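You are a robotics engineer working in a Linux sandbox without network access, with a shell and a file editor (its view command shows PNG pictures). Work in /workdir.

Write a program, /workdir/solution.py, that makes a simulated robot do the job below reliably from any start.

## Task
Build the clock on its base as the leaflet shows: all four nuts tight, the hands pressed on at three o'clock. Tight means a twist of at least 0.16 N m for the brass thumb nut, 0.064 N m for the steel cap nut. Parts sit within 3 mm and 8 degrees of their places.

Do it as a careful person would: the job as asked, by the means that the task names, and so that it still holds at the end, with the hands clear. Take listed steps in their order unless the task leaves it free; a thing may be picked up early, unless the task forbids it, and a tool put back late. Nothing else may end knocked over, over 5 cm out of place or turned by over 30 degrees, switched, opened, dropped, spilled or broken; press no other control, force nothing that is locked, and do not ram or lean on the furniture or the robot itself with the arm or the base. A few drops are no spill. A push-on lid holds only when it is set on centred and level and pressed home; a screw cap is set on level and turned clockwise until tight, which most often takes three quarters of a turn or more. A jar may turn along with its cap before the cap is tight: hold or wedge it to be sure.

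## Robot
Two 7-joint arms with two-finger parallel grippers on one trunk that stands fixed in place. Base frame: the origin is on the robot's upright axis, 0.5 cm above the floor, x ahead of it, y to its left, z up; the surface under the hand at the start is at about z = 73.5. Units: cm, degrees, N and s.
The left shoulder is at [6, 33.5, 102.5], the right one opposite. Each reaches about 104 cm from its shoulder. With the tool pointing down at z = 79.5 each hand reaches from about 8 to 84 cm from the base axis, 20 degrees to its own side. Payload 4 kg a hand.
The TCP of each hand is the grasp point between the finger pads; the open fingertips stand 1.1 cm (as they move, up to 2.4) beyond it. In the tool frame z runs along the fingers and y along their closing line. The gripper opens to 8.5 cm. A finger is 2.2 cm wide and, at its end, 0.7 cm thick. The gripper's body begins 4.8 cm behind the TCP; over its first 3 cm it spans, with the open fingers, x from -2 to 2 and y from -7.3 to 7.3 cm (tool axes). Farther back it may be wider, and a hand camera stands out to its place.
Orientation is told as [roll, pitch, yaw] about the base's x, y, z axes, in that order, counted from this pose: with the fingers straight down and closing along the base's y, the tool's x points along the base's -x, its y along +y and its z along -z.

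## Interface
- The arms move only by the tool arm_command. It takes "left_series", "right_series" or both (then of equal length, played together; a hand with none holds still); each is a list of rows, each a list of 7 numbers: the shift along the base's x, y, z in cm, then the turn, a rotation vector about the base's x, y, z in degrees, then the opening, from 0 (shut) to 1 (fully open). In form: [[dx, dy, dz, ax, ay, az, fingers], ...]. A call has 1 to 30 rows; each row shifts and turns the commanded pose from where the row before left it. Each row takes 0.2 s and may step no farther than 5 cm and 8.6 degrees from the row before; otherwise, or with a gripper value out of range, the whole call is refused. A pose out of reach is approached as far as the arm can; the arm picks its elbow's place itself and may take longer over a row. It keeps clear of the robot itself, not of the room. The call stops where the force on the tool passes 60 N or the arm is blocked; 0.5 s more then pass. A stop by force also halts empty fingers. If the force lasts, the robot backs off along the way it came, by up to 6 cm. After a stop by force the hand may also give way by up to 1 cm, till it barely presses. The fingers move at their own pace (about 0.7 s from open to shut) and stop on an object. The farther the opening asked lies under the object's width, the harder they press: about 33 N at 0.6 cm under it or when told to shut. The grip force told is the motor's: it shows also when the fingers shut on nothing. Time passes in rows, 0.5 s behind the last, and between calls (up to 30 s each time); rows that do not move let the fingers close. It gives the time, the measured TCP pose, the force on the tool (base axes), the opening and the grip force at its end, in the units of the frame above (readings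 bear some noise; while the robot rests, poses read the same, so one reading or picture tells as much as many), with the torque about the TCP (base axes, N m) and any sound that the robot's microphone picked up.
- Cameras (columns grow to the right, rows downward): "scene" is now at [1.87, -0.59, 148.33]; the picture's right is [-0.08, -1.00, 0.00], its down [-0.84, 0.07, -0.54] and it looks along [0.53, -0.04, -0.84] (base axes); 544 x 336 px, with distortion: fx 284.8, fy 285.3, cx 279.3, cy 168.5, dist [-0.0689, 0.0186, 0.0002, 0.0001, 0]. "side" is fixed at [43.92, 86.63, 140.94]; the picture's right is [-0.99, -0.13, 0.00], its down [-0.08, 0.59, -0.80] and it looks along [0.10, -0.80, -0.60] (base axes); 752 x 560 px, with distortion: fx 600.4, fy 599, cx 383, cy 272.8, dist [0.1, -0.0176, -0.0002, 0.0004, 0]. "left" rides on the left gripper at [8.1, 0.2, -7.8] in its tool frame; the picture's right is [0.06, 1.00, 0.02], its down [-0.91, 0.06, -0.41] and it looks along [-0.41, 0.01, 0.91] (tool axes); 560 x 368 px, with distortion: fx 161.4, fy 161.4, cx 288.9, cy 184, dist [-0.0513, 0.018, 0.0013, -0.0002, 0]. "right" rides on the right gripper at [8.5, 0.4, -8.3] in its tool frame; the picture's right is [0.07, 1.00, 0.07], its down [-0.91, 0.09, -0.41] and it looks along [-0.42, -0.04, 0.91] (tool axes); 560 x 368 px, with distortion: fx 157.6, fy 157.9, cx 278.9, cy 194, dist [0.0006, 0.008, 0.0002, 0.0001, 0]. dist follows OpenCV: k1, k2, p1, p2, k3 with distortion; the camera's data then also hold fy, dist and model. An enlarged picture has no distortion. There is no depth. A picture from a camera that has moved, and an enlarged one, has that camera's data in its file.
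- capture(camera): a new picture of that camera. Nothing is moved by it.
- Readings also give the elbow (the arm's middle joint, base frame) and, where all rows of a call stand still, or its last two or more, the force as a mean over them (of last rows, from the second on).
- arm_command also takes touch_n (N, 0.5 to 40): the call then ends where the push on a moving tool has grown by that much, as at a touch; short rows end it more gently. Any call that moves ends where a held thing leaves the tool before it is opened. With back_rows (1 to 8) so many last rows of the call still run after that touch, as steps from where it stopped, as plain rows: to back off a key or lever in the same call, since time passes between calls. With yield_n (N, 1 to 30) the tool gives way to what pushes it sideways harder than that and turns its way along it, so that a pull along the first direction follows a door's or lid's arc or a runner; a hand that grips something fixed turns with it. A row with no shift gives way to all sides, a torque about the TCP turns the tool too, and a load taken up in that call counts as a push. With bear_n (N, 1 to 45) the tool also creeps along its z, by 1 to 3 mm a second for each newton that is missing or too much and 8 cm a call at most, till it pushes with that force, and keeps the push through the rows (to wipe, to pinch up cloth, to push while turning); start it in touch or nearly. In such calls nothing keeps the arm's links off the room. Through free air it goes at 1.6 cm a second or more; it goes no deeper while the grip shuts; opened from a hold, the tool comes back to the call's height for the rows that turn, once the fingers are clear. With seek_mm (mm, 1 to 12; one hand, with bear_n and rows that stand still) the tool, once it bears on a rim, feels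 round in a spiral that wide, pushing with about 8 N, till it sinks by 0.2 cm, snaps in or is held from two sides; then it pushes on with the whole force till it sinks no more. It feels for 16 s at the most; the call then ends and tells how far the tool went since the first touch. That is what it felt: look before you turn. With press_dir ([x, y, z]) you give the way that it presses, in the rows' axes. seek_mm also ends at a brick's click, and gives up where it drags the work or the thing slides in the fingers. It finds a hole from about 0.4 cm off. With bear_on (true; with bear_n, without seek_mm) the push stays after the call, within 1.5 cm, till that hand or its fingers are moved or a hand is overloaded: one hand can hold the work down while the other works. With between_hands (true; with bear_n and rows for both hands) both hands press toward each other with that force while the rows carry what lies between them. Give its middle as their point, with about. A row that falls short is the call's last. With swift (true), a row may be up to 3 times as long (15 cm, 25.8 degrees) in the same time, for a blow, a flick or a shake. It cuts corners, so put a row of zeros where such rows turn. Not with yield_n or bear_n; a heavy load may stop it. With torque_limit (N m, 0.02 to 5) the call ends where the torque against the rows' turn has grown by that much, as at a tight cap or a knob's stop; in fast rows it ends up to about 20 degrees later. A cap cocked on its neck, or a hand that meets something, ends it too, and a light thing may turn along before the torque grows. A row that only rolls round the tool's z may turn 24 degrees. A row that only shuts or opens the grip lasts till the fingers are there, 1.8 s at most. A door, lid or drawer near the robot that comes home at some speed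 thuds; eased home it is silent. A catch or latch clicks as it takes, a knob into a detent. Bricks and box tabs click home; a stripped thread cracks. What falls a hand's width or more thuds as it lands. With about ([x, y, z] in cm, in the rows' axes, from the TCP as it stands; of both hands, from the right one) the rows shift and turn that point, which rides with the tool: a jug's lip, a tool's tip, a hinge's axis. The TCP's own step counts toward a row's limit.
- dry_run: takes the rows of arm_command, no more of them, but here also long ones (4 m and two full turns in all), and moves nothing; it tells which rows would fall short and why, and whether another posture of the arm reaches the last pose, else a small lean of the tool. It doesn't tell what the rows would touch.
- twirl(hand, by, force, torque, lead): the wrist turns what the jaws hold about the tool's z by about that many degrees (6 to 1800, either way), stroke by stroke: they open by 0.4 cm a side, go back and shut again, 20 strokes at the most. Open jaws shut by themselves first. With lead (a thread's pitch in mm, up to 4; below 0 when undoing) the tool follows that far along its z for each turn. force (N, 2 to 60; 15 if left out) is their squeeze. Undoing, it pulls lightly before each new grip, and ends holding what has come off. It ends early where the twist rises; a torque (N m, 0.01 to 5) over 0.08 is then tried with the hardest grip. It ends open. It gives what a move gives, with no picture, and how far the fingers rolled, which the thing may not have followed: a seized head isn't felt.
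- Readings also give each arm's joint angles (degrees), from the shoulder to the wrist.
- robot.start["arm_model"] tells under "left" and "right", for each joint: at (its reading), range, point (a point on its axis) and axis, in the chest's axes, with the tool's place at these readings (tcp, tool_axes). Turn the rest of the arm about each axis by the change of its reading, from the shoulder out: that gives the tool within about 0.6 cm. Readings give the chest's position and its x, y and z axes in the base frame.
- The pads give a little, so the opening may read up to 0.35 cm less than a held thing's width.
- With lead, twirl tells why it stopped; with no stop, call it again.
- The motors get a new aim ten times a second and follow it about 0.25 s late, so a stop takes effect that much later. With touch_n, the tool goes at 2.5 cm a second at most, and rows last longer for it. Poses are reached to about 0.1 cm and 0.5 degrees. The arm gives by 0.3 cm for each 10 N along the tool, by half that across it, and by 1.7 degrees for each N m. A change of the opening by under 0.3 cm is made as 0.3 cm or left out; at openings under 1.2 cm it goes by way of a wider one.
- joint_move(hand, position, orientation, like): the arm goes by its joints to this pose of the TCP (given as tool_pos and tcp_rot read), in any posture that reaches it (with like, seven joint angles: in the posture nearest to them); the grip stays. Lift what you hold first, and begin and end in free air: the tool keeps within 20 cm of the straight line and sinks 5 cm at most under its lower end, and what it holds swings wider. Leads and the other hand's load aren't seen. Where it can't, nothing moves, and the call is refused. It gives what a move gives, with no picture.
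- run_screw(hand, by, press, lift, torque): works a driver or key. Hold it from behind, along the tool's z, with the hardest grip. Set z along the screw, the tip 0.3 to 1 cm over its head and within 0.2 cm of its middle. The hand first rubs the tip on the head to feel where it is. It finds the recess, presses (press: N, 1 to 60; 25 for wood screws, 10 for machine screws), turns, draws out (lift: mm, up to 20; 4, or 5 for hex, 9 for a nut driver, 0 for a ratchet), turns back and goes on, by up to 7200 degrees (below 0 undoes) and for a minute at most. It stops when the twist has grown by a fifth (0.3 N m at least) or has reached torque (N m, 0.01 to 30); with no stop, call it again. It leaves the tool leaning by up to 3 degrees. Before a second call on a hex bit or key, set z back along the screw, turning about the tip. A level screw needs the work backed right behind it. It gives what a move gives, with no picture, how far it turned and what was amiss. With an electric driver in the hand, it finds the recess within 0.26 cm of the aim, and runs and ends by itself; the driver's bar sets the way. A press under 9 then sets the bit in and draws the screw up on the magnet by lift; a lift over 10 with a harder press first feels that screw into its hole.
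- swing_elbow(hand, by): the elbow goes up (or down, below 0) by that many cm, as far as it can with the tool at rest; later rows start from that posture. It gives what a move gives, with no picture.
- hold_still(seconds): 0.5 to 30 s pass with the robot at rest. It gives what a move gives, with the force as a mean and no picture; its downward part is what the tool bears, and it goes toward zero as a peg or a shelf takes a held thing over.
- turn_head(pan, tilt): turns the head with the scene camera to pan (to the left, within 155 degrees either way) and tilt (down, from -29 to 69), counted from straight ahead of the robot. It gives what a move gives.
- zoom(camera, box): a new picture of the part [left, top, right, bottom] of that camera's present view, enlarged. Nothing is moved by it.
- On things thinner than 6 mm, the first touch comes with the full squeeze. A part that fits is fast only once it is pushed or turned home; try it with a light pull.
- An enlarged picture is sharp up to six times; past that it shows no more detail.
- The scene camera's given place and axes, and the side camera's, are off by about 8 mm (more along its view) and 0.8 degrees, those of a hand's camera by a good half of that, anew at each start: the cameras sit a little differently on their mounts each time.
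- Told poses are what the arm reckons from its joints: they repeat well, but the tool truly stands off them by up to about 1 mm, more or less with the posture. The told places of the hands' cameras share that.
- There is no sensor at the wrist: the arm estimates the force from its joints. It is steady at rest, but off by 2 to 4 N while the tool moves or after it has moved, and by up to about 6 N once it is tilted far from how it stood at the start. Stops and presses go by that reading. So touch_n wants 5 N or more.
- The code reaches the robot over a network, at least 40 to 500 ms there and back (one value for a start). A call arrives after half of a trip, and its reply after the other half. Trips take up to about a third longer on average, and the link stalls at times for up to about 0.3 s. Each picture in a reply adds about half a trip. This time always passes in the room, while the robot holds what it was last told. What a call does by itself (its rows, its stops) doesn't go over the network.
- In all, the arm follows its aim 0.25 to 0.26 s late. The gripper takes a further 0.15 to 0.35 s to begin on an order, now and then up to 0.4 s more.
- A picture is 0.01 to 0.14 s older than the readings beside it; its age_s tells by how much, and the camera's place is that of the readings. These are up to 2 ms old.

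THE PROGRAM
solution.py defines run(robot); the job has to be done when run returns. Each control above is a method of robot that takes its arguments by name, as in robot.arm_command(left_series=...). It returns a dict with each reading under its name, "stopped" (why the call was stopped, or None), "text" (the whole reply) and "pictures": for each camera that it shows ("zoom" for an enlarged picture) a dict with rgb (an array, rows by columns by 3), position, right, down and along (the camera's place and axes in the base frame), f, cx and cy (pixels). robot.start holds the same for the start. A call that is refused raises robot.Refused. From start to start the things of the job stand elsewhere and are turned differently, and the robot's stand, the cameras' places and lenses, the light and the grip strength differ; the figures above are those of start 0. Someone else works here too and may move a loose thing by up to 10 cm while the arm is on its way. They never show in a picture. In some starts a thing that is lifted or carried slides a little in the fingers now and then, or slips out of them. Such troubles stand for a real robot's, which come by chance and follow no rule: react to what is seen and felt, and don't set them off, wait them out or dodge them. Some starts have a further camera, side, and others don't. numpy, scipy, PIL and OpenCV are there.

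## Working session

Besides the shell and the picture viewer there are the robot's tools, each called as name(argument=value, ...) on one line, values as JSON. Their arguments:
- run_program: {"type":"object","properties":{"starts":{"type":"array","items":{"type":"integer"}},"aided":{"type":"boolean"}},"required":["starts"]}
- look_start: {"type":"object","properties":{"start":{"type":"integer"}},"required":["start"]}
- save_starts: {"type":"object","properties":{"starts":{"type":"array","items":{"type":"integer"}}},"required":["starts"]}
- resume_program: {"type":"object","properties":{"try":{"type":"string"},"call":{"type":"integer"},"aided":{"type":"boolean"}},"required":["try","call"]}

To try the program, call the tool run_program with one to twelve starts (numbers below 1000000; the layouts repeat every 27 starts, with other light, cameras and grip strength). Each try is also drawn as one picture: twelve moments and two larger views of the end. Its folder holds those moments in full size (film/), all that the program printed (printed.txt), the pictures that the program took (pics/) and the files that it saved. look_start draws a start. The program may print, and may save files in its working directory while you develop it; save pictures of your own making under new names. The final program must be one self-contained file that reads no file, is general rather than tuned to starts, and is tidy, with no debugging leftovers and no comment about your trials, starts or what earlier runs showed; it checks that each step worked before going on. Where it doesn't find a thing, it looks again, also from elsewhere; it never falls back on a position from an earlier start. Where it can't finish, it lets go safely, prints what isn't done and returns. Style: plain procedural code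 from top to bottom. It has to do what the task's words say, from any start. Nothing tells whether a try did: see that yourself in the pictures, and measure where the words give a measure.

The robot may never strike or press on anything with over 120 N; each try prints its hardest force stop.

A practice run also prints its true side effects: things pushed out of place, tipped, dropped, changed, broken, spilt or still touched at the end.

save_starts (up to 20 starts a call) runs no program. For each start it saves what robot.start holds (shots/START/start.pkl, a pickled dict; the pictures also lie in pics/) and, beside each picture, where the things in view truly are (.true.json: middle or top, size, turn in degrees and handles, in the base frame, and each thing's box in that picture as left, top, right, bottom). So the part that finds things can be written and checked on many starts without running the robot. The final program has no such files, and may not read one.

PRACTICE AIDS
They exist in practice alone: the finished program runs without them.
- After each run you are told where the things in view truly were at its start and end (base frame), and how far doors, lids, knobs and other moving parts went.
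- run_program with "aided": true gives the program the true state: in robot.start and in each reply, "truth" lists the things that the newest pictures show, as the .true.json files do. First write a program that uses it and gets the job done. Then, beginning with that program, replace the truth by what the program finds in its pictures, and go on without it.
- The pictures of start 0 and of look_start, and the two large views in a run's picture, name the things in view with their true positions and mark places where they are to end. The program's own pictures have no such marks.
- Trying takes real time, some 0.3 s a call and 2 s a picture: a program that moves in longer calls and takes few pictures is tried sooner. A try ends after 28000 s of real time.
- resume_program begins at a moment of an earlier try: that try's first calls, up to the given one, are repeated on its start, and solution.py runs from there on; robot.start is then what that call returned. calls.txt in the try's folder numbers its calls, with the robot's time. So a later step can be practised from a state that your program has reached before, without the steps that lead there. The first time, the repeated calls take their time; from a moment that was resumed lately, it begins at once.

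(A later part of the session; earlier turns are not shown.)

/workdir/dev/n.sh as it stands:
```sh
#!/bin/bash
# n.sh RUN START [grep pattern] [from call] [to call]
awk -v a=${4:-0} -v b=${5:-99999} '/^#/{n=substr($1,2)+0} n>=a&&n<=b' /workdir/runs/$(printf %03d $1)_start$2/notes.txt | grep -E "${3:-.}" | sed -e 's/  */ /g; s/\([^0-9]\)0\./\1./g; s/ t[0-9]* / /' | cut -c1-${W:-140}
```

```bash
cd /workdir && cat src/40_survey.py
```

```text
# ---------------------------------------------------------------- the table

def shrunk(mask, by):
    return cv2.erode(np.uint8(mask), np.ones((2 * by + 1,) * 2)) > 0


def grown(mask, by):
    return ~shrunk(~mask, by)


def blank_table(base):
    """A grid of half centimetres round the base, with masks for what is known of its points."""
    local = grid(0, 45, 85, 0.5)
    nothing = np.zeros(local.shape[:2], bool)
    return SimpleNamespace(points=placed((base[0], about_z(bearing(base[0]))), local), bare=nothing, seen=nothing,
                           typical=(abs(local[..., 0]) < 15) & (abs(abs(local[..., 1]) - 31) < 14),
                           wanted=norm(local / [34, 60, 1], 4, -1) < 1)


def chart(table, view):
    """Marks the bare table top that a view shows, and the table's outline; gives the points that are new in it."""
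    pixels = project(view, table.points)
    shown = (sample(view.clear, pixels) > 0.99) & (sight(view, pixels)[..., 2] < -0.45)
    new, typical = shown & ~table.seen, shown & table.typical
    if typical.any():
        colour = sample(cv2.GaussianBlur(np.log(view.rgb.astype(np.float32) + 6), (0, 0), 0.8), pixels)
        tone = colour @ np.array([[0.15, 1, 0], [0, -1, 0.6], [0, 0, -0.6]], np.float32)
        plain = shown & (norm(tone - np.median(tone[typical], 0), axis=-1) < 0.1)
        plain &= cv2.morphologyEx(colour, cv2.MORPH_GRADIENT, np.ones((2, 2))).max(-1) < 0.09
        _, labels = cv2.connectedComponents(np.uint8(grown(shrunk(plain, 1), 1)))
        large = np.flatnonzero(np.bincount(labels[typical])[1:] > 0.1 * typical.sum()) + 1
        table.bare = table.typical = table.bare | new & np.isin(labels, large)
    if not table.bare.any():
        raise GiveUp('the table top is not to be made out')
    hull = cv2.convexHull(cv2.findNonZero(np.uint8(table.bare)))
    table.within = cv2.fillConvexPoly(np.zeros(new.shape, np.uint8), hull, 1) > 0
    table.seen = table.seen | shrunk(shown, 6)
    return new


def blind_spot(table):
    """The middle of the largest patch on or by the table that no view has shown or been aimed at, if there is one."""
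    depth = cv2.distanceTransform(np.uint8(table.wanted & grown(table.within, 20) & ~table.seen), cv2.DIST_L2, 3)
    place = table.points[np.unravel_index(depth.argmax(), depth.shape)]
    table.wanted &= norm(table.points - place, axis=-1) > 8
    return place if depth.max() > 6 else None


def covered(view, things, points, rim):
    """Which points show within `rim` pixels of one of the things, each given by points on it."""
    mask = np.zeros(view.size[::-1], np.float32)
    for thing in things:
        hull = cv2.convexHull(project(view, thing).round().astype(np.int32))
        cv2.polylines(cv2.fillConvexPoly(mask, hull, 1), [hull], True, 1, 2 * rim + 1)
    return sample(mask, project(view, points)) > 0.5


def by_marks(view, pose, span):
    """The dial's pose, turned by up to `span` degrees to fit its hour ticks and the red mark on its y axis."""
    turns = np.arange(-span, span, 0.15)
    ticks = np.array([about_z(90 + 30 * hour) @ [r, 0, 1.5] for hour in range(12) for r in (7.38, 7.48, 7.58)])
    pixels = project(view, placed(pose, [ticks @ about_z(turn).T for turn in turns]))
    colour = sample(cv2.GaussianBlur(np.log(view.rgb.astype(np.float32) + 6), (0, 0), 1.0), pixels)
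    seen = sample(cv2.erode(view.clear, np.ones((9, 9))), pixels) > 0.99
    dark = np.clip(np.median(colour[seen, 1]) - colour[..., 1], -0.2, 0.8) * seen
    red = (colour[..., 0] - colour[..., 1]) * seen
    score = dark[:, 3:].sum(1) / (seen[:, 3:].sum(1) + 1) + np.minimum(red[:, :3], 0.5).mean(1)
    return pose[0], pose[1] @ about_z(turns[score.argmax()])


def spot(view, kind, pose, reach):
    """Finds a part within `reach` of a pose, however it is turned if it stands upright; gives (score, pose)."""
    form = form_of(kind, pose)
    poses = [shifted(stance, pose[0]) for stance in form.stances] if lean_of(pose[1]) < 1 else [pose]
    score, pose = best_of(search(view, form, start, reach) for start in poses)
    _, pose = refine([view], form, pose, [0.1, 0.1, 1e-3, 1e-4, 1e-4, 0.04])
    return score, by_marks(view, pose, 180) if kind == 'dial' else pose


def apart(kind, pose, things):
    return all(cdist(bulk(kind, pose)[:, :2], placed(other, SHAPES[name].patches[0][1])[:, :2]).min() > 0.4
               for name, other in things)


def fixtures(job):
    return [points for points in (bulk('base', job.base), job.leaflet) if len(points)]


def weighed(job, view, kind, hints):
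    """Hints of a lost part count for less where a known thing shows, and far from where it was lost."""
    clock = np.vstack([bulk('base', job.base)] + [pin_tip(job.base, name) for name in PINS])
    known = [clock, *fixtures(job), *(bulk(part.kind, part.pose) for part in job.loose)]
    places = np.array([middle_of(kind, pose) for _, pose in hints] + [job.lost_at])
    weights = 0.6 + 0.4 * np.exp(-(norm((places - job.lost_at)[:, :2], axis=1) / 20) ** 2)
    weights *= np.where(covered(view, known, places, 1), 0.5, 1)
    return [(score * weight, pose) for (score, pose), weight in zip(hints, weights) if score > 0.2]


def candidates(job, table, view, share, kinds, missing):
    """For each kind, the (score, pose) of what looks like it in a view's share of the table."""
    camera, known, results = job.at_work or 'scene', fixtures(job), {kind: [] for kind in (*kinds, missing)}
    coarse = table.points[::16, ::16][(table.within & grown(share, 8))[::16, ::16]]
    for kind in {'bridge', 'dial'} & set(results):
        results[kind] = scan(view, SHAPES[kind], coarse + 1.2 * UP * (kind == 'bridge'), 5.5)
        if kind != missing:
            best = ranked((hint for hint in results[kind] if not covered(view, known, [hint[1][0]], 0)), 0.25)[:1]
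            results[kind] = [spot(look_at(job, camera, bulk(kind, pose), 2), kind, pose, 1.5) for _, pose in best]
    known += [bulk('bridge', pose) for score, pose in results.get('bridge', []) if score > 0.5]
    busy = share & grown(shrunk(table.within, 2) & ~table.bare & grown(table.seen, 5), 3)
    cells = table.points[::6, ::6][busy[::6, ::6] & ~covered(view, known, table.points[::6, ::6] + UP, 0)]
    small = [kind for kind in SMALL_PARTS if kind in results]
    for close, group in close_ups(job, camera, cells, 4, 20) if small else ():
        for kind in small:
            results[kind] += scan(close, FALLEN[kind] if kind == missing else SHAPES[kind], cells[group], 2.1)
    return results


def find_leaflet(job, table, view):
    score, pose = best_of(scan(view, SHAPES['leaflet'], table.points[::16, ::16][table.within[::16, ::16]], 5))
    note('table', score, pose and pose[0])
    if score > (0.3 if len(job.leaflet) else 0.15):
        job.leaflet = placed(pose, np.vstack([leaflet_border(inset) for inset in np.arange(0, 14, 2)])[:, :3])


def look_over(job, kinds, pan, missing):
    """Charts the table by the scene camera, and its blind spots by the hands'; gives each (view, share, candidates)."""
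    park(job)
    view = look_round(job, pan)
    if missing:
        follow_base(job)
    table = blank_table(job.base)
    share = chart(table, view)
    find_leaflet(job, table, view)
    sights = [(view, share, candidates(job, table, view, share, kinds, missing))]
    while job.hands and len(sights) < 6 and (place := blind_spot(table)) is not None:
        view = view_from_above(job, place, place[None], 99)
        share = chart(table, view)
        note('blind', place, job.at_work, share.sum(), keep=(table.points[::2, ::2], table.bare[::2, ::2]))
        sights.append((view, share, candidates(job, table, view, share, kinds, missing)))
    return table, sights


def survey(job, kinds, pan=0, missing=None):
    """Maps the table: the leaflet, the upright parts of these kinds, clutter and bare ground.

    Gives (score, pose) for whatever else looks like the missing kind, however it lies."""
    (table, sights), found = look_over(job, kinds, pan, missing), []
    for kind in ('bridge', 'dial', *SMALL_PARTS):
        hints = [(*hint, view) for view, _, results in sights for hint in results.get(kind, [])]
        for _, pose, view in ranked(hints, 0.28):
            wanted = sum(name == kind for name, _ in found) < kinds.count(kind)
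            if wanted and apart(kind, pose, found) and not covered(view, fixtures(job), [pose[0] + UP], 0):
                found.append((kind, pose))
                note('survey', kind, round(_, 2), pose[0], off_truth(job, kind, pose))
    job.loose = [SimpleNamespace(kind=kind, pose=pose, examined=False) for kind, pose in found]
    known = fixtures(job) + [bulk(*thing) for thing in found]
    explained = np.any([share & covered(view, known, table.points, 3) for view, share, _ in sights], 0)
    job.clutter = table.points[table.within & ~table.bare & ~explained] + UP
    job.bare = table.points[::6, ::6][cv2.distanceTransform(np.uint8(table.bare), cv2.DIST_L2, 3)[::6, ::6] > 7]
    return [hint for view, _, results in sights for hint in weighed(job, view, missing, results[missing])]


def view_from_above(job, place, points, rim):
    """A view of the points from over a place, by the hand that gets there best."""
    stations = {hand: lookout(job, hand, place, 0, 15) for hand in job.hands}
    hand = min(job.hands, key=lambda side: stations[side][0] + (side != job.at_work))
    job.opening[hand] = WIDEST
    travel(job, hand, stations[hand][1])
    return look_at(job, hand, points, rim)


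def views_round(job, points, rim):
    """Views of the points from three sides, by the hand that gets there best."""
    stations = {hand: [lookout(job, hand, points.mean(0), 0, 15, offset) for offset in ((2, 13), (-14, 0), (2, -13))]
                for hand in job.hands}
    hand = min(job.hands, key=lambda side: sum(min(cost, 40) for cost, _ in stations[side]) + (side != job.at_work))
    job.opening[hand], views = WIDEST, []
    for _, pose in stations[hand]:
        travel(job, hand, pose)
        views.append(look_at(job, hand, points, rim))
    return views


def examine(job, kind, pose):
    """Has a close look near a pose for a loose part, however it lies; gives (score, pose)."""
    form, middle = FALLEN[kind], middle_of(kind, pose)
    on_clock = (abs(placed(inverse(job.base), middle)[:2]) < [19, 13]).all()
    views = views_round(job, np.vstack([bulk(kind, pose), bulk(kind, pose) + 4 * on_clock * UP]), 3.5)

    def poses(stances, heights):
        return [shifted(stance, np.append((middle - middle_of(kind, stance))[:2], job.base[0][2] + height))
                for stance in stances for height in heights]

    score, pose = recognise(views, form, poses(form.stances, [0.4]), 3)
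    if score < 0.5 and on_clock:
        propped = poses(form.stances + form.propped, (0.4, 2.5, 5, 7.5))
        score, pose = best_of([(score, pose), recognise(views, form, propped, 3)])
    for pair in combinations(views, 2) if score < 0.33 else ():
        pair_score, seen = recognise(pair, form, poses(form.stances, [0.4]) + [pose], 3)
        score, pose = best_of([(score, pose), (pair_score - 0.12, seen)])
    pose = steadied(kind, pose, LEVEL, 3)
    pose = by_marks(views[0], pose, 180) if kind == 'dial' else pose
    gap = bulk(kind, pose)[:, 2].min() - job.base[0][2]
    fitted = any(norm(middle_of(name, chain(job.base, seat)) - middle_of(kind, pose)) < 1.3
                 for name, seat in job.fitted if name in TWIST or name in HANDS and kind in HANDS)
    note('examine', kind, score, 'lean', lean_of(pose[1]), 'gap', gap, pose[0], off_truth(job, kind, pose), keep=(kind, pose, dict(job.mounts)))
    return score * (gap > -0.7 and not fitted), shifted(pose, -UP * min(gap, 0))


def enter(job, kind, pose):
    """Adds an examined part to the map."""
    job.loose.append(SimpleNamespace(kind=kind, pose=pose, examined=True))
    job.clutter = job.clutter[~covered(lens(job, 'scene'), [bulk(kind, pose)], job.clutter - UP, 3)]


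def sweep(job, kind):
    """Looks by the hands' cameras on and beside the base, where the scene camera's view is poor."""
    results = []
    for place in placed(job.base, [(x, y, 1) for x, y in ((-10, 7), (10, 7), (10, -7), (-10, -7))]):
        cells = placed((place, job.base[1]), grid(0, 9, 6, 3).reshape(-1, 3))
        view = view_from_above(job, place, cells, 4)
        results += weighed(job, view, kind, scan(view, FALLEN[kind], cells, 2.1))
    return results


def search_for(job, kind):
    """Maps the table anew, and examines what may be parts of this kind until they are found."""
    kinds = [step.kind for step in STEPS[len(job.fitted):]]
    for pan in 2 * (0, None, 30, -30):
        hints = sweep(job, kind) if pan is None else survey(job, [name for name in kinds if name != kind], pan, kind)
        tried, seen = [] if pan == 0 else tried, []
        for _, pose in ranked(hints):
            if sum(score > 0.5 for score, _ in seen) == kinds.count(kind) or len(seen) == kinds.count(kind) + 4:
                break
            if all(norm(middle_of(kind, pose) - place) > 2.5 for place in tried):
                tried.append(middle_of(kind, pose))
                seen.append(examine(job, kind, pose))
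        for _, pose in ranked(seen, 0.33)[:kinds.count(kind)]:
            if all(norm(pose[0] - part.pose[0]) > 1 for part in job.loose):
                enter(job, kind, pose)
        if any(part.kind == kind for part in job.loose):
            return
    raise GiveUp(f'the {kind} is not to be found')
```

```bash
cd /workdir && W=200 dev/n.sh 34 295 "" 131 140 | tail -20; cat src/50_handling.py
```

```text
#131 survey bridge .36 [36.74 35.66 76.06] off [-.16 -.14 .06] .2 tilt 0
#131 survey dial .66 [68.02 25.3 74.86] off [-.18 -.1 .06] -.2 tilt 0
#131 survey barrel .59 [22.49 50.77 74.86] off [-.21 .07 .06] tilt 0
#131 survey centre wheel .31 [ 9.96 79.52 74.86] off [ .16 -.08 .06] tilt 0
#131 survey third wheel .76 [25.73 90.97 74.86] off [-.07 -.03 .06] tilt 0
#131 survey minute hand .84 [66.93 6.54 74.86] off [-.17 -.11 .06] 1.0 tilt 0
#131 survey hour hand .84 [84.56 31.55 74.86] off [ .24 -.08 .06] -2.0 tilt 0
#131 survey anchor .73 [52.96 7.88 74.86] off [-.2 -.06 .06] -1.0 tilt 0
#131 survey thumb nut .86 [38.92 21.39 74.86] off [-.18 -.11 .06] tilt 0
#131 survey thumb nut .85 [18.32 71.04 74.86] off [-.08 -.06 .06] tilt 0
#131 survey thumb nut .43 [51.43 24.71 74.86] off [-.17 -.09 .06] tilt 0
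#131 survey escape wheel .73 [33.88 74.45 74.86] off [ .28 .05 -.94] tilt 0
#131 survey bell .68 [10.35 70.04 74.86] off [-.05 -.06 .06] tilt 0
#131 survey cap nut .72 [44.68 15.86 74.86] off [-.22 -.14 .06] tilt 0
#131 state 0
#131 == barrel barrel direct left 3.96 [160. 22. .] [-49.4 22. ] 5.45 6.85
#133 spot barrel .13 off [-.09 -.03 .06] tilt 0
#133 LOST barrel
#139 follow .83 [-. .02 -. ]
#139 table .64 [62.05 64. 74.86]
# ---------------------------------------------------------------- taking a part

LOOSE_DOUBT = [0.2, 0.2, 0.3, 0.03, 0.03, 0.05]


def vantages(job, hand, pose, points, load=NO_LOAD):
    """Tool poses high up and some way off this one, for other lines of sight on the points; the best first."""
    heading = tool_angles(hand, *pose)[0]
    others = [aloft(job, shifted(pose, 9 * about_z(heading + a)[:, 0]), load) for a in (180, 135, 225, 90, 270, 0)]

    def cost(other):
        view = lens(job, hand, other)
        return (max(0.5, strain(hand, *other)) + crowding(room(job.leaflet, other, WIDEST))
                + 3 * screened(job, view, points.mean(0)) - 3 * in_frame(view, points).mean())

    return sorted(others, key=cost)


def fit(views, kind, starts, doubt):
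    """The best fit of a part to the views from several starting poses."""
    form = form_of(kind, starts[0])
    score, pose = best_of(refine(views, form, start, doubt, (6, 4, 3, 2, 1.5, 1.2)) for start in starts)
    steady = steadied(kind, pose, starts[0][1], min(2.5, 4 / GRIPS[kind][0]))
    if steady is not pose:
        score, pose = refine(views, form, steady, [*doubt[:3], 1e-4, 1e-4, doubt[5]])
    return score, by_marks(views[-1], pose, 12) if kind == 'dial' else pose


def outdone(views, kind, score, pose):
    """Whether another part, which looks much like this one, fits better in its place."""
    rivals = [other for group in LOOK_ALIKES if kind in group for other in group if other != kind]
    return any(score < fit(views, other, [backed_off(pose, GRIPS[other][0] - GRIPS[kind][0] + by)
                                          for by in (-0.4, 0, 0.4)], LOOSE_DOUBT)[0] for other in rivals)


def backed_off(pose, by):
    return shifted(pose, -pose[1][:, 2] * by)


def inspect(job, way):
    """Finds the part's exact pose from high up and from just above it; false if it is not where it was."""
    hand, part, kind = way.hand, way.part, way.part.kind
    planned = chain(way.take, inverse(way.hold))
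    job.opening[hand] = WIDEST
    travel(job, hand, vantages(job, hand, way.take, bulk(kind, planned))[0])
    score, pose = spot(look_at(job, hand, bulk(kind, planned), 3), kind, planned, 2.5)
    note('spot', kind, score, off_truth(job, kind, pose))
    if score < 0.2 or lean_of(planned[1]) > 15 and norm(pose[0] - planned[0]) > 1:
        if not part.examined:
            return False
        pose = planned
    high = look_at(job, hand, bulk(kind, pose), 0.8)
    hover = backed_off(shifted(way.take, pose[0] - planned[0]), GRIPS[kind][2] + 2.5)
    job.opening[hand] = way.opening
    travel(job, hand, hover)
    if lower(job, hand, hover[0][2]) > 0.5:
        return False
    low = look_at(job, hand, bulk(kind, shifted(pose, 0.5 * UP)), 1.0)
    top = placed(pose, form_of(kind, pose).edges[:, :3].mean(0))
    rises = np.arange(-0.2, 0.3, 0.1) if part.examined else job.base[0][2] - pose[0][2] + np.arange(-0.2, 1.7, 0.2)
    starts = [shifted(pose, at_height(high, project(high, top), top[2] + rise) - top) for rise in rises]
    score, pose = fit([high, low], kind, starts, LOOSE_DOUBT)
    if outdone([high, low], kind, score, pose):
        note('OUTDONE')
        return False
    part.pose = nearest_like(kind, pose, planned[1])
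    note('inspect', kind, score, off_truth(job, kind, pose), 'lean', lean_of(pose[1]), keep=(kind, pose, job.mounts[hand]))
    still_there = agreement(low, form_of(kind, pose), pose) > 0.22
    confirms = part.examined and norm(pose[0] - planned[0]) < 0.4
    return still_there and score > (0.28 if confirms else 0.4) and part.pose[1][:, 0] @ planned[1][:, 0] > 0.97


def holding(job, way):
    return job.opening[way.hand] == 0 and abs(job.reading[way.hand + '_opening'] + 0.05 - way.width) < 0.35


def in_hand(job, way):
    """Looks at the part between the fingers and corrects its pose in the tool's frame; tells whether it is there."""
    kind, now = way.part.kind, tool(job, way.hand)
    if not holding(job, way):
        return False
    pose = chain(now, way.held)
    view = look_at(job, way.hand, bulk(kind, pose), 0.8)
    ahead, turn = np.cross(UP, now[1][:, 1]), 1e-3 if kind == 'anchor' else 0.02
    slides = np.arange(-0.6, 0.7, 0.15)
    score, seen = fit([view], kind, [shifted(pose, ahead * by) for by in slides], [0.1, 0.1, 1e-3, 0.02, 0.02, turn])
    if norm(seen[0] - pose[0]) > 0.13 or score < 0.45:
        _, sunk = fit([view], kind, [shifted(pose, UP * (by - 0.3)) for by in slides],
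                      [0.02, 0.02, 0.3, 0.02, 0.02, turn])
        score, seen = fit([view], kind, [seen, sunk], [0.3, 0.3, 0.3, 0.05, 0.05, turn])
    note('in hand', kind, score, (seen[0] - pose[0]) @ np.column_stack([ahead, now[1][:, 1], UP]), 'lean', lean_of(seen[1]), off_truth(job, kind, seen), job.reading[way.hand + '_opening'], keep=(kind, pose, job.mounts[way.hand], seen))
    if score > 0.3 and lean_of(pose[1]) < 15:
        way.held = chain(inverse(now), nearest_like(kind, seen, pose[1]))
    return score > 0.25


def take(job, way):
    """Grips the part and lifts it; tells whether it came along."""
    hand, at = way.hand, chain(way.part.pose, way.hold)
    move(job, hand, backed_off(at, GRIPS[way.part.kind][2] + 0.8))
    blocked = shift_by(job, hand, at[0] - tool(job, hand)[0], pace=0.4, touch_n=11)
    miss = (at[0] - tool(job, hand)[0]) @ at[1]
    way.held = shifted(inverse(way.hold), miss * [1, 0, 1])
    if not blocked or norm(miss) < 0.2:
        grip(job, hand, 0)
    note('take', way.part.kind, miss, job.reading[hand + '_opening'], bool(blocked))
    if not holding(job, way):
        grip(job, hand, way.opening)
    shift_by(job, hand, 3 * UP, pace=0.75)
    return in_hand(job, way) if way.put else holding(job, way)


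def let_go(job, hand, kind, width):
    grip(job, hand, width + 0.5)
    shift_by(job, hand, UP * (GRIPS[kind][2] + 2.5), pace=1.0)


def lower(job, hand, level, pace=0.5):
    """Lowers the tool to a level, or until what it holds rests on something; gives how far it is still above."""
    stalls = 0
    while stalls < 2:
        above = tool(job, hand)[0][2] - level
        if above < 0.05 or not shift_by(job, hand, -above * UP, pace=pace, touch_n=8):
            break
        stalls += (above - tool(job, hand)[0][2] + level < 0.1) * (1 + (job.reading[hand + '_force'][2] > 3))
    return tool(job, hand)[0][2] - level


def set_down(job, way):
    """Leaves the held part on bare ground, or else where it was taken; gives its pose there."""
    hand, kind = way.hand, way.part.kind
    rest = way.rest or cheapest(ways_to_set_down(job, way.part, hand, way.hold, way.width))[1] or way.take
    travel(job, hand, rest, load_of(kind, way.hold))
    lower(job, hand, rest[0][2] + 1)
    lower(job, hand, rest[0][2] - 0.05, 0.3)
    pose = chain(tool(job, hand), way.held)
    note('set down', tool_angles(hand, *rest), tool(job, hand)[0] - rest[0], 'lean', lean_of(pose[1]), job.reading[hand + '_opening'])
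    let_go(job, hand, kind, way.width + 0.5)
    return pose


def draw_out(job, part):
    """Slides the bridge lengthwise out of a gap that is too narrow for the fingers, by pressing on its leading end."""
    around, ways = obstacles(job, part), []
    for pose in like_poses('bridge', part.pose):
        ahead = placed(inverse(pose), np.vstack([around, job.clutter])) - [21, 0, 1.5]
        in_way = (abs(ahead) < [9, 1.3, 1.4]).all(1).sum()
        for hand, heading, tilt in product(job.hands, range(0, 360, 90), (0, 20, 35)):
            axes = pose[1] @ tool_axes(heading, tilt)
            track = [(placed(pose, [x, 0, 0.5]) - axes @ [-min(1.1, tilt), 0, fingertip(0)], axes)
                     for x in range(9, 26, 2)]
            cost = max(reach_cost(job, hand, at, NO_LOAD) + crowding(room(around, at, 0)) for at in track)
            ways.append((cost + in_way + tilt / 20, hand, track))
    cost, hand, track = cheapest(ways)
    note('DRAW', cost, hand, tool_angles(hand, *track[0]), track[0][0], track[-1][0])
    if cost < np.inf:
        job.opening[hand] = 0.05
        travel(job, hand, track[0])
        lower(job, hand, track[0][0][2])
        send(job, hand, [STILL] * 4 + rows_through([track[0]] + path(hand, track[0], track[-1], 0.7)), bear_n=12,
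             press_dir=[0, 0, -1])
        note('drawn', tool(job, hand)[0] - track[-1][0], job.reading[hand + '_force'])
        shift_by(job, hand, 4 * UP)


# ---------------------------------------------------------------- setting a part on its pin

def seat_of(step):
    return np.array([*PINS[step.pin][:2], step.home]), about_z(step.direction)


def locate_base(job, hand, goal, kind=None, held=None):
    """Finds the base anew from the pins near a tool pose, seen from two places or more."""
    load = load_of(kind, inverse(held)) if held else NO_LOAD
    fitted = [name for name, _ in job.fitted]
    names = ['centre', 'three', 'nine', 'bell'] + ['barrel', 'third', 'escape', 'anchor'] * ('bridge' not in fitted)
    names += ['one', 'five', 'seven', 'eleven'] * ('dial' not in fitted)
    if kind not in ('bridge', 'dial'):
        names = sorted(names, key=lambda name: norm((pin_tip(job.base, name) - goal[0])[:2]))[:6]
    tips = np.array([pin_tip(job.base, name) for name in names])
    first, *others = vantages(job, hand, goal, tips, load)
    sightings = []
    for station in (first, aloft(job, goal, load), *(other for other in others if strain(hand, *other) < np.inf)):
        travel(job, hand, station, load)
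        if held and not holding(job, job.way):
            break
        wide = lens(job, hand)
        free = cdist(project(wide, tips), project(wide, placed(tool(job, hand), load))).min(1) > 12
        sightings += sight_pins(job, hand, job.base, [name for name, seen in zip(names, free) if seen], 0.6)
        if station is not first and len(sightings) >= 4:
            _, base, misses = adjust(sightings, job.mounts[hand], job.base, MOUNT_DOUBT / 1000, [0.5, 0.5, 0.1, 3])
            note('locate', len(sightings), np.percentile(misses, [50, 75, 100]), base[0] - job.base[0], off_truth(job, 'base', base))
            if (misses < 0.1).sum() >= max(4, 0.6 * len(misses)):
                job.base = base
                return True
    return False


def settle(job, hand, held, target, lever=0.0, slack=0.0):
    """Brings the held part right over a pose. The arm leaves out tiny steps, so each rides on a hop."""
    for attempt in range(10):
        now = chain(tool(job, hand), held)
        shift = (target[0] - now[0]) * [1, 1, 0]
        turn = np.clip(wrap(bearing(target[1][:, 0]) - bearing(now[1][:, 0])), -8, 8) * (lever > 0)
        miss = norm(shift) + abs(np.radians(turn)) * lever / 2
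        if miss < 0.025 + 0.005 * attempt + slack:
            break
        gain = 0.5 if attempt and miss < 0.15 else min(1, 2 / miss)
        goal = chain((now[0] + gain * shift + 0.3 * UP, about_z(gain * turn) @ now[1]), inverse(held))
        if send(job, hand, np.round(rows_through([tool(job, hand), goal, shifted(goal, -0.3 * UP)]) + [STILL], 4)):
            break
    note('settle', attempt, miss, turn)


def thread_on(job, way, tip):
    """Brings the held part to the pose in which it meets the tip of its pin, and onto the pin."""
    hand = way.hand
    for attempt in range(4):
        lower(job, hand, chain(tip, inverse(way.held))[0][2] + 0.3)
        if not in_hand(job, way):
            return False
        settle(job, hand, way.held, tip, {'bridge': 11.8, 'dial': 6.6}.get(way.part.kind, 0))
        level = chain(tip, inverse(way.held))[0][2]
        felt = ''
        if lower(job, hand, level - 0.55, 0.15) > 0.25 and attempt:
            felt = send(job, hand, [STILL] * 3, bear_n=8, seek_mm=3.5, press_dir=[0, 0, -1]) or ''
        depth = level - tool(job, hand)[0][2]
        note('gate', attempt, -depth, job.reading[hand + '_force'])
        if depth > (0.12 if 'two sides' in felt else 0.3):
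            return True
        if depth > -0.6:
            way.held = shifted(way.held, tool(job, hand)[1][2] * min(depth + 0.05, 0))
        shift_by(job, hand, 0.5 * UP)
    return False


def rock(job, way, deg):
    """Rocks the held part about its axis under a light push, so that its holes find their pins."""
    part = chain(tool(job, way.hand), way.held)
    poses = [chain(turned(part, deg * k / 2), inverse(way.held)) for k in (0, 1, 2, 1, 0, -1, -2, -1, 0)]
    send(job, way.hand, rows_through(poses), bear_n=6, press_dir=[0, 0, -1])


def set_on(job, step, way):
    """Threads the held part on its pin and lowers it; false if it is lost on the way or has been lifted off again."""
    hand, kind = way.hand, step.kind
    if not locate_base(job, hand, way.put, kind, way.held) or not in_hand(job, way):
        return False
    seat = nearest_like(kind, chain(job.base, seat_of(step)), chain(way.put, way.held)[1])
    target = leaning(seat, way.hold, way.lean)
    above = aloft(job, chain(target, inverse(way.held)), load_of(kind, inverse(way.held)))
    move(job, hand, above)
    if thread_on(job, way, shifted(target, UP * (step.entry - step.home))):
        level = chain(target, inverse(way.held))[0][2] + (way.drop or -0.1)
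        for deg in (1, 1, 1.6, 2.4):
            if lower(job, hand, level, 0.3) < 0.4 or kind not in ('bridge', 'dial'):
                break
            note('ROCK', tool(job, hand)[0][2] - level)
            rock(job, way, deg)
        note('lowered', tool(job, hand)[0][2] - level, way.drop, job.reading[hand + '_force'], job.reading[hand + '_opening'])
        return True
    for _ in range(3):
        if holding(job, way) and not shift_by(job, hand, UP * (above[0] - tool(job, hand)[0]), 0.5, touch_n=7):
            return False
    return True


def seen_on_pin(views, step, seat):
    """The pose in which the views show the part on its pin, or None."""
    form = SHAPES[step.kind]
    poses = [shifted(turned(seat, turn), UP * rise) for rise in np.arange(0, step.entry - step.home + 0.1, 0.2)
             for turn in (range(-24, 25, 3) if step.kind in POINTERS else [0])]
    starts = ranked((np.mean([search(view, form, pose, 0.1)[0] for view in views]), pose) for pose in poses)
    score, pose = fit(views, step.kind, [pose for _, pose in starts[:12]], [0.05, 0.05, 0.2, 0.02, 0.02, 0.05])
    pose = nearest_like(step.kind, pose, seat[1])
    note('seated', step.kind, len(views), score, pose[0] - seat[0], bearing(pose[1][:, 0] @ seat[1]), 'true', off_truth(None, step.kind, seat))
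    return pose if score > 0.3 and norm((pose[0] - seat[0])[:2]) < 0.5 else None


def check_seat(job, step, rise=0.0, askew=4.5):
    """Looks at the part on its pin; gives its pose, if seen, and whether it points right and is `rise` above home."""
    hand, seat = job.at_work, chain(job.base, seat_of(step))
    points = bulk(step.kind, shifted(seat, 0.3 * UP))
    views = [look_at(job, hand, points, 1)]
    move(job, hand, aloft(job, tool(job, hand)))
    job.opening[hand] = WIDEST
    travel(job, hand, vantages(job, hand, tool(job, hand), points)[0])
    for second_look in (False, True):
        views += views_round(job, points, 1.5) if second_look else [look_at(job, hand, points, 1)]
        pose = seen_on_pin(views, step, seat)
        if pose and -0.45 < pose[0][2] - seat[0][2] < rise + 0.27 and abs(bearing(pose[1][:, 0] @ seat[1])) < askew:
            return pose, True
    return pose, False


def press_home(job, step, way):
    """Presses a clock hand down by its hub, with the fingertips astride the arbor, until it snaps on."""
    hand, axes = way.hand, way.put[1]
    hub = shifted(chain(job.base, seat_of(step)), UP * (GRIPS[step.kind][0] + 0.45))
    held = np.array([-min(1.1, tool_angles(hand, *way.put)[1] / 8), 0, fingertip(0.7)]), axes.T @ hub[1]
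    job.opening[hand] = 2.0
    travel(job, hand, chain(hub, inverse(held)))
    lower(job, hand, chain(hub, inverse(held))[0][2])
    settle(job, hand, held, hub)
    grip(job, hand, 0.7)
    for force in (12, 22, 32, 40):
        if 'snap' not in job.heard and job.reading[hand + '_opening'] < 1.1:
            shift_by(job, hand, -UP * (0.6 + 0.04 * force), pace=0.15, touch_n=force)
            note('press', force, chain(tool(job, hand), held)[0] - hub[0] + 0.45 * UP, job.heard, job.reading[hand + '_opening'], job.reading[hand + '_force'])
    shift_by(job, hand, 1.2 * UP)
    let_go(job, hand, step.kind, 1.5)
```

```bash
cd /workdir && cat src/90_run.py; cat dev/lg.py | head -40
```

```text
# ---------------------------------------------------------------- the job

def choose(job, step):
    """The way to take a part for this step to its pin, or else to a better place."""
    for attempt in range(3):
        if attempt or all(part.kind != step.kind for part in job.loose):
            search_for(job, step.kind)
        ways = [plan(job, part, part.pose, step) for part in job.loose if part.kind == step.kind]
        best = min(ways, key=lambda way: way.cost)
        for limit in (6, np.inf):
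            way = best if best.cost < limit else relay(job, best.part, step, limit - 1)
            if way:
                return way
        if step.kind == 'bridge' and best.part.examined:
            draw_out(job, best.part)
    raise GiveUp(f'the {step.kind} cannot be gripped where it lies')


def bring(job, step):
    """One attempt to fetch a part and leave it on its pin; tells whether it sits there as it should."""
    job.way = way = choose(job, step)
    note('==', step.kind, step.pin, 'direct' if way.put else 'RELAY', way.hand, way.cost, tool_angles(way.hand, *way.take), tool_angles(way.hand, *(way.put or way.rest))[:2], way.width, way.opening)
    job.heard = ''
    arrived = inspect(job, way) and take(job, way) and way.put and set_on(job, step, way)
    job.loose, job.lost_at = [part for part in job.loose if part is not way.part], tool(job, way.hand)[0]
    pose, sits = None, False
    if arrived:
        let_go(job, way.hand, step.kind, way.width)
        pose, sits = check_seat(job, step, THREAD + 0.1 if step.kind in TWIST else 0.3 * (step.kind in HANDS))
    elif laden(job):
        score, pose = examine(job, step.kind, set_down(job, way))
        pose = pose if score > 0.33 else None
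    if pose is None:
        note('LOST', step.kind)
        search_for(job, step.kind)
    elif not sits:
        enter(job, step.kind, pose)
    return sits


def laden(job):
    """Whether the working hand holds a part. Fingers that have lost it and shut on something else let go."""
    hand = job.at_work
    if not hand or job.opening[hand] > 0 or grip(job, hand, 0) < 0.1:
        return False
    if not holding(job, job.way) and room(obstacles(job, job.way.part), tool(job, hand), 0) < 0.2:
        grip(job, hand, job.way.opening)
    return job.opening[hand] == 0


def press_on(job, step):
    for _ in range(3):
        if 'snap' not in job.heard:
            press_home(job, step, job.way)
    signs = 'snap' in job.heard, check_seat(job, step, askew=8)[1]
    if not any(signs):
        raise GiveUp(f'the {step.kind} is not pressed home')
    if not all(signs):
        job.faults.append(f'the {step.kind} may be loose or askew')


def prepare(robot):
    job = SimpleNamespace(robot=robot, reading=robot.start, opening=dict.fromkeys(SIDE, WIDEST), at_work=None,
                          mounts={camera: np.zeros(6) for camera in (*SIDE, 'scene')}, ways_round=(0, 180),
                          leaflet=np.zeros((0, 3)), hands=[], fitted=[], loose=[], faults=[], way=None, heard='')
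    job.base = about_z(robot.start['head pan, tilt'][0]) @ [60, 0, 73.5], LEVEL
    job.reds = dict.fromkeys(job.mounts, 1.0)
    job.lenses = {hand: camera_of(make_view(robot.start['pictures'][hand], np.zeros(6))) for hand in SIDE}
    job.brackets = {hand: chain(inverse(tool(job, hand)), job.lenses[hand].told) for hand in SIDE}
    return job


def get_bearings(job):
    for hand in SIDE:
        straighten(job, hand)
    job.base = find_base(job)
    job.lost_at = job.base[0]
    survey(job, [])
    job.hands = [hand for hand in sorted(SIDE, key=lambda side: SIDE[side] * job.base[0][1]) if calibrate(job, hand)]
    if not job.hands:
        raise GiveUp("the hands' cameras do not show the pins of the base")
    park(job)
    align_scene_camera(job)
    survey(job, [step.kind for step in STEPS])


def assemble(job):
    for step in STEPS[len(job.fitted):]:
        note('state', len(job.fitted), keep=snapshot(job))
        if not any(bring(job, step) for _ in range(10)):
            raise GiveUp(f'the {step.kind} could not be set on its pin')
        if step.kind in TWIST:
            tighten(job, step)
        if step.kind in HANDS:
            press_on(job, step)
        job.fitted.append((step.kind, seat_of(step)))
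        if step.kind in (*TWIST, *HANDS) and not keep_anchor_straight(job) and step is STEPS[-1]:
            job.faults.append('the anchor is askew')


def retire(job):
    """Leaves the hands empty and clear of the work."""
    if laden(job):
        set_down(job, job.way)
    park(job)


def run(robot):
    job = prepare(robot)
    try:
        get_bearings(job)
        assemble(job)
    except (GiveUp, robot.Refused) as reason:
        job.faults += [str(reason), 'still to be fitted: ' + ', '.join(step.kind for step in STEPS[len(job.fitted):])]
    with suppress(robot.Refused):
        retire(job)
    print('The clock is not finished: ' + '; '.join(job.faults) + '.' if job.faults else 'The clock is built.')
import pickle,sys,glob,os,numpy as np
from PIL import Image, ImageDraw
def load(n): return pickle.load(open(glob.glob(f'/workdir/runs/{int(n):03d}_*/log.pkl')[0],'rb'))
def folder(run):
    a,_,b=str(run).partition('_'); return sorted(glob.glob(f'/workdir/runs/{int(a):03d}_start{b or "*"}'))[0]
class Pic(dict):
    def __missing__(s,k):
        if k=='rgb': return np.array(Image.open(s['file']).convert('RGB'))
        raise KeyError(k)
def calls(run):
    d=folder(run); L=pickle.load(open(d+'/log.pkl','rb')); files=sorted(glob.glob(d+'/pics/*.png'),key=lambda f:int(os.path.basename(f).split('_')[0]))
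    need=[(i,c) for i,(n,k,r) in enumerate(L) if i and isinstance(r,dict) for c in r['pictures']]
    for (i,c),f in zip(need[::-1],files[::-1]):
        assert f.endswith(c+'.png'),(i,c,f)
        L[i][2]['pictures'][c]=Pic(L[i][2]['pictures'][c],file=f)
    for c in L[0][2]['pictures']: L[0][2]['pictures'][c]=Pic(L[0][2]['pictures'][c],file=f'{d}/pics/000_{c}.png')
    return L
def sheet(ims,out='/tmp/a.png',cols=3,scale=1,labels=None):
    ims=[Image.fromarray(i) for i in ims]
    if scale!=1: ims=[i.resize((int(i.width*scale),int(i.height*scale)),Image.LANCZOS) for i in ims]
    w=max(i.width for i in ims);h=max(i.height for i in ims)
    M=Image.new('RGB',(w*min(cols,len(ims)),h*((len(ims)+cols-1)//cols)))
    for k,i in enumerate(ims):
        i=i.convert('RGB')
        if labels: ImageDraw.Draw(i).text((3,3),str(labels[k]),fill=(255,255,0))
        M.paste(i,((k%cols)*w,(k//cols)*h))
    M.save(out)
def pic(c): return next(iter(c[2]['pictures'].values()))
if __name__=='__main__':
    L=calls(sys.argv[1]); idx=[]
    for a in sys.argv[2].split(','):
        lo,_,hi=a.partition('-'); idx+=[i for i in range(int(lo),min(len(L),int(hi or lo)+1)) if isinstance(L[i][2],dict) and L[i][2]['pictures']]
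    sheet([pic(L[i])['rgb'] for i in idx],'/tmp/a.png',int(sys.argv[3]) if len(sys.argv)>3 else 3,float(sys.argv[4]) if len(sys.argv)>4 else 1,idx)
```

```bash
cd /workdir && python3 dev/lg.py 34_295 100,118,119,133,180-184 3 0.7
```

```text
(no output)
```

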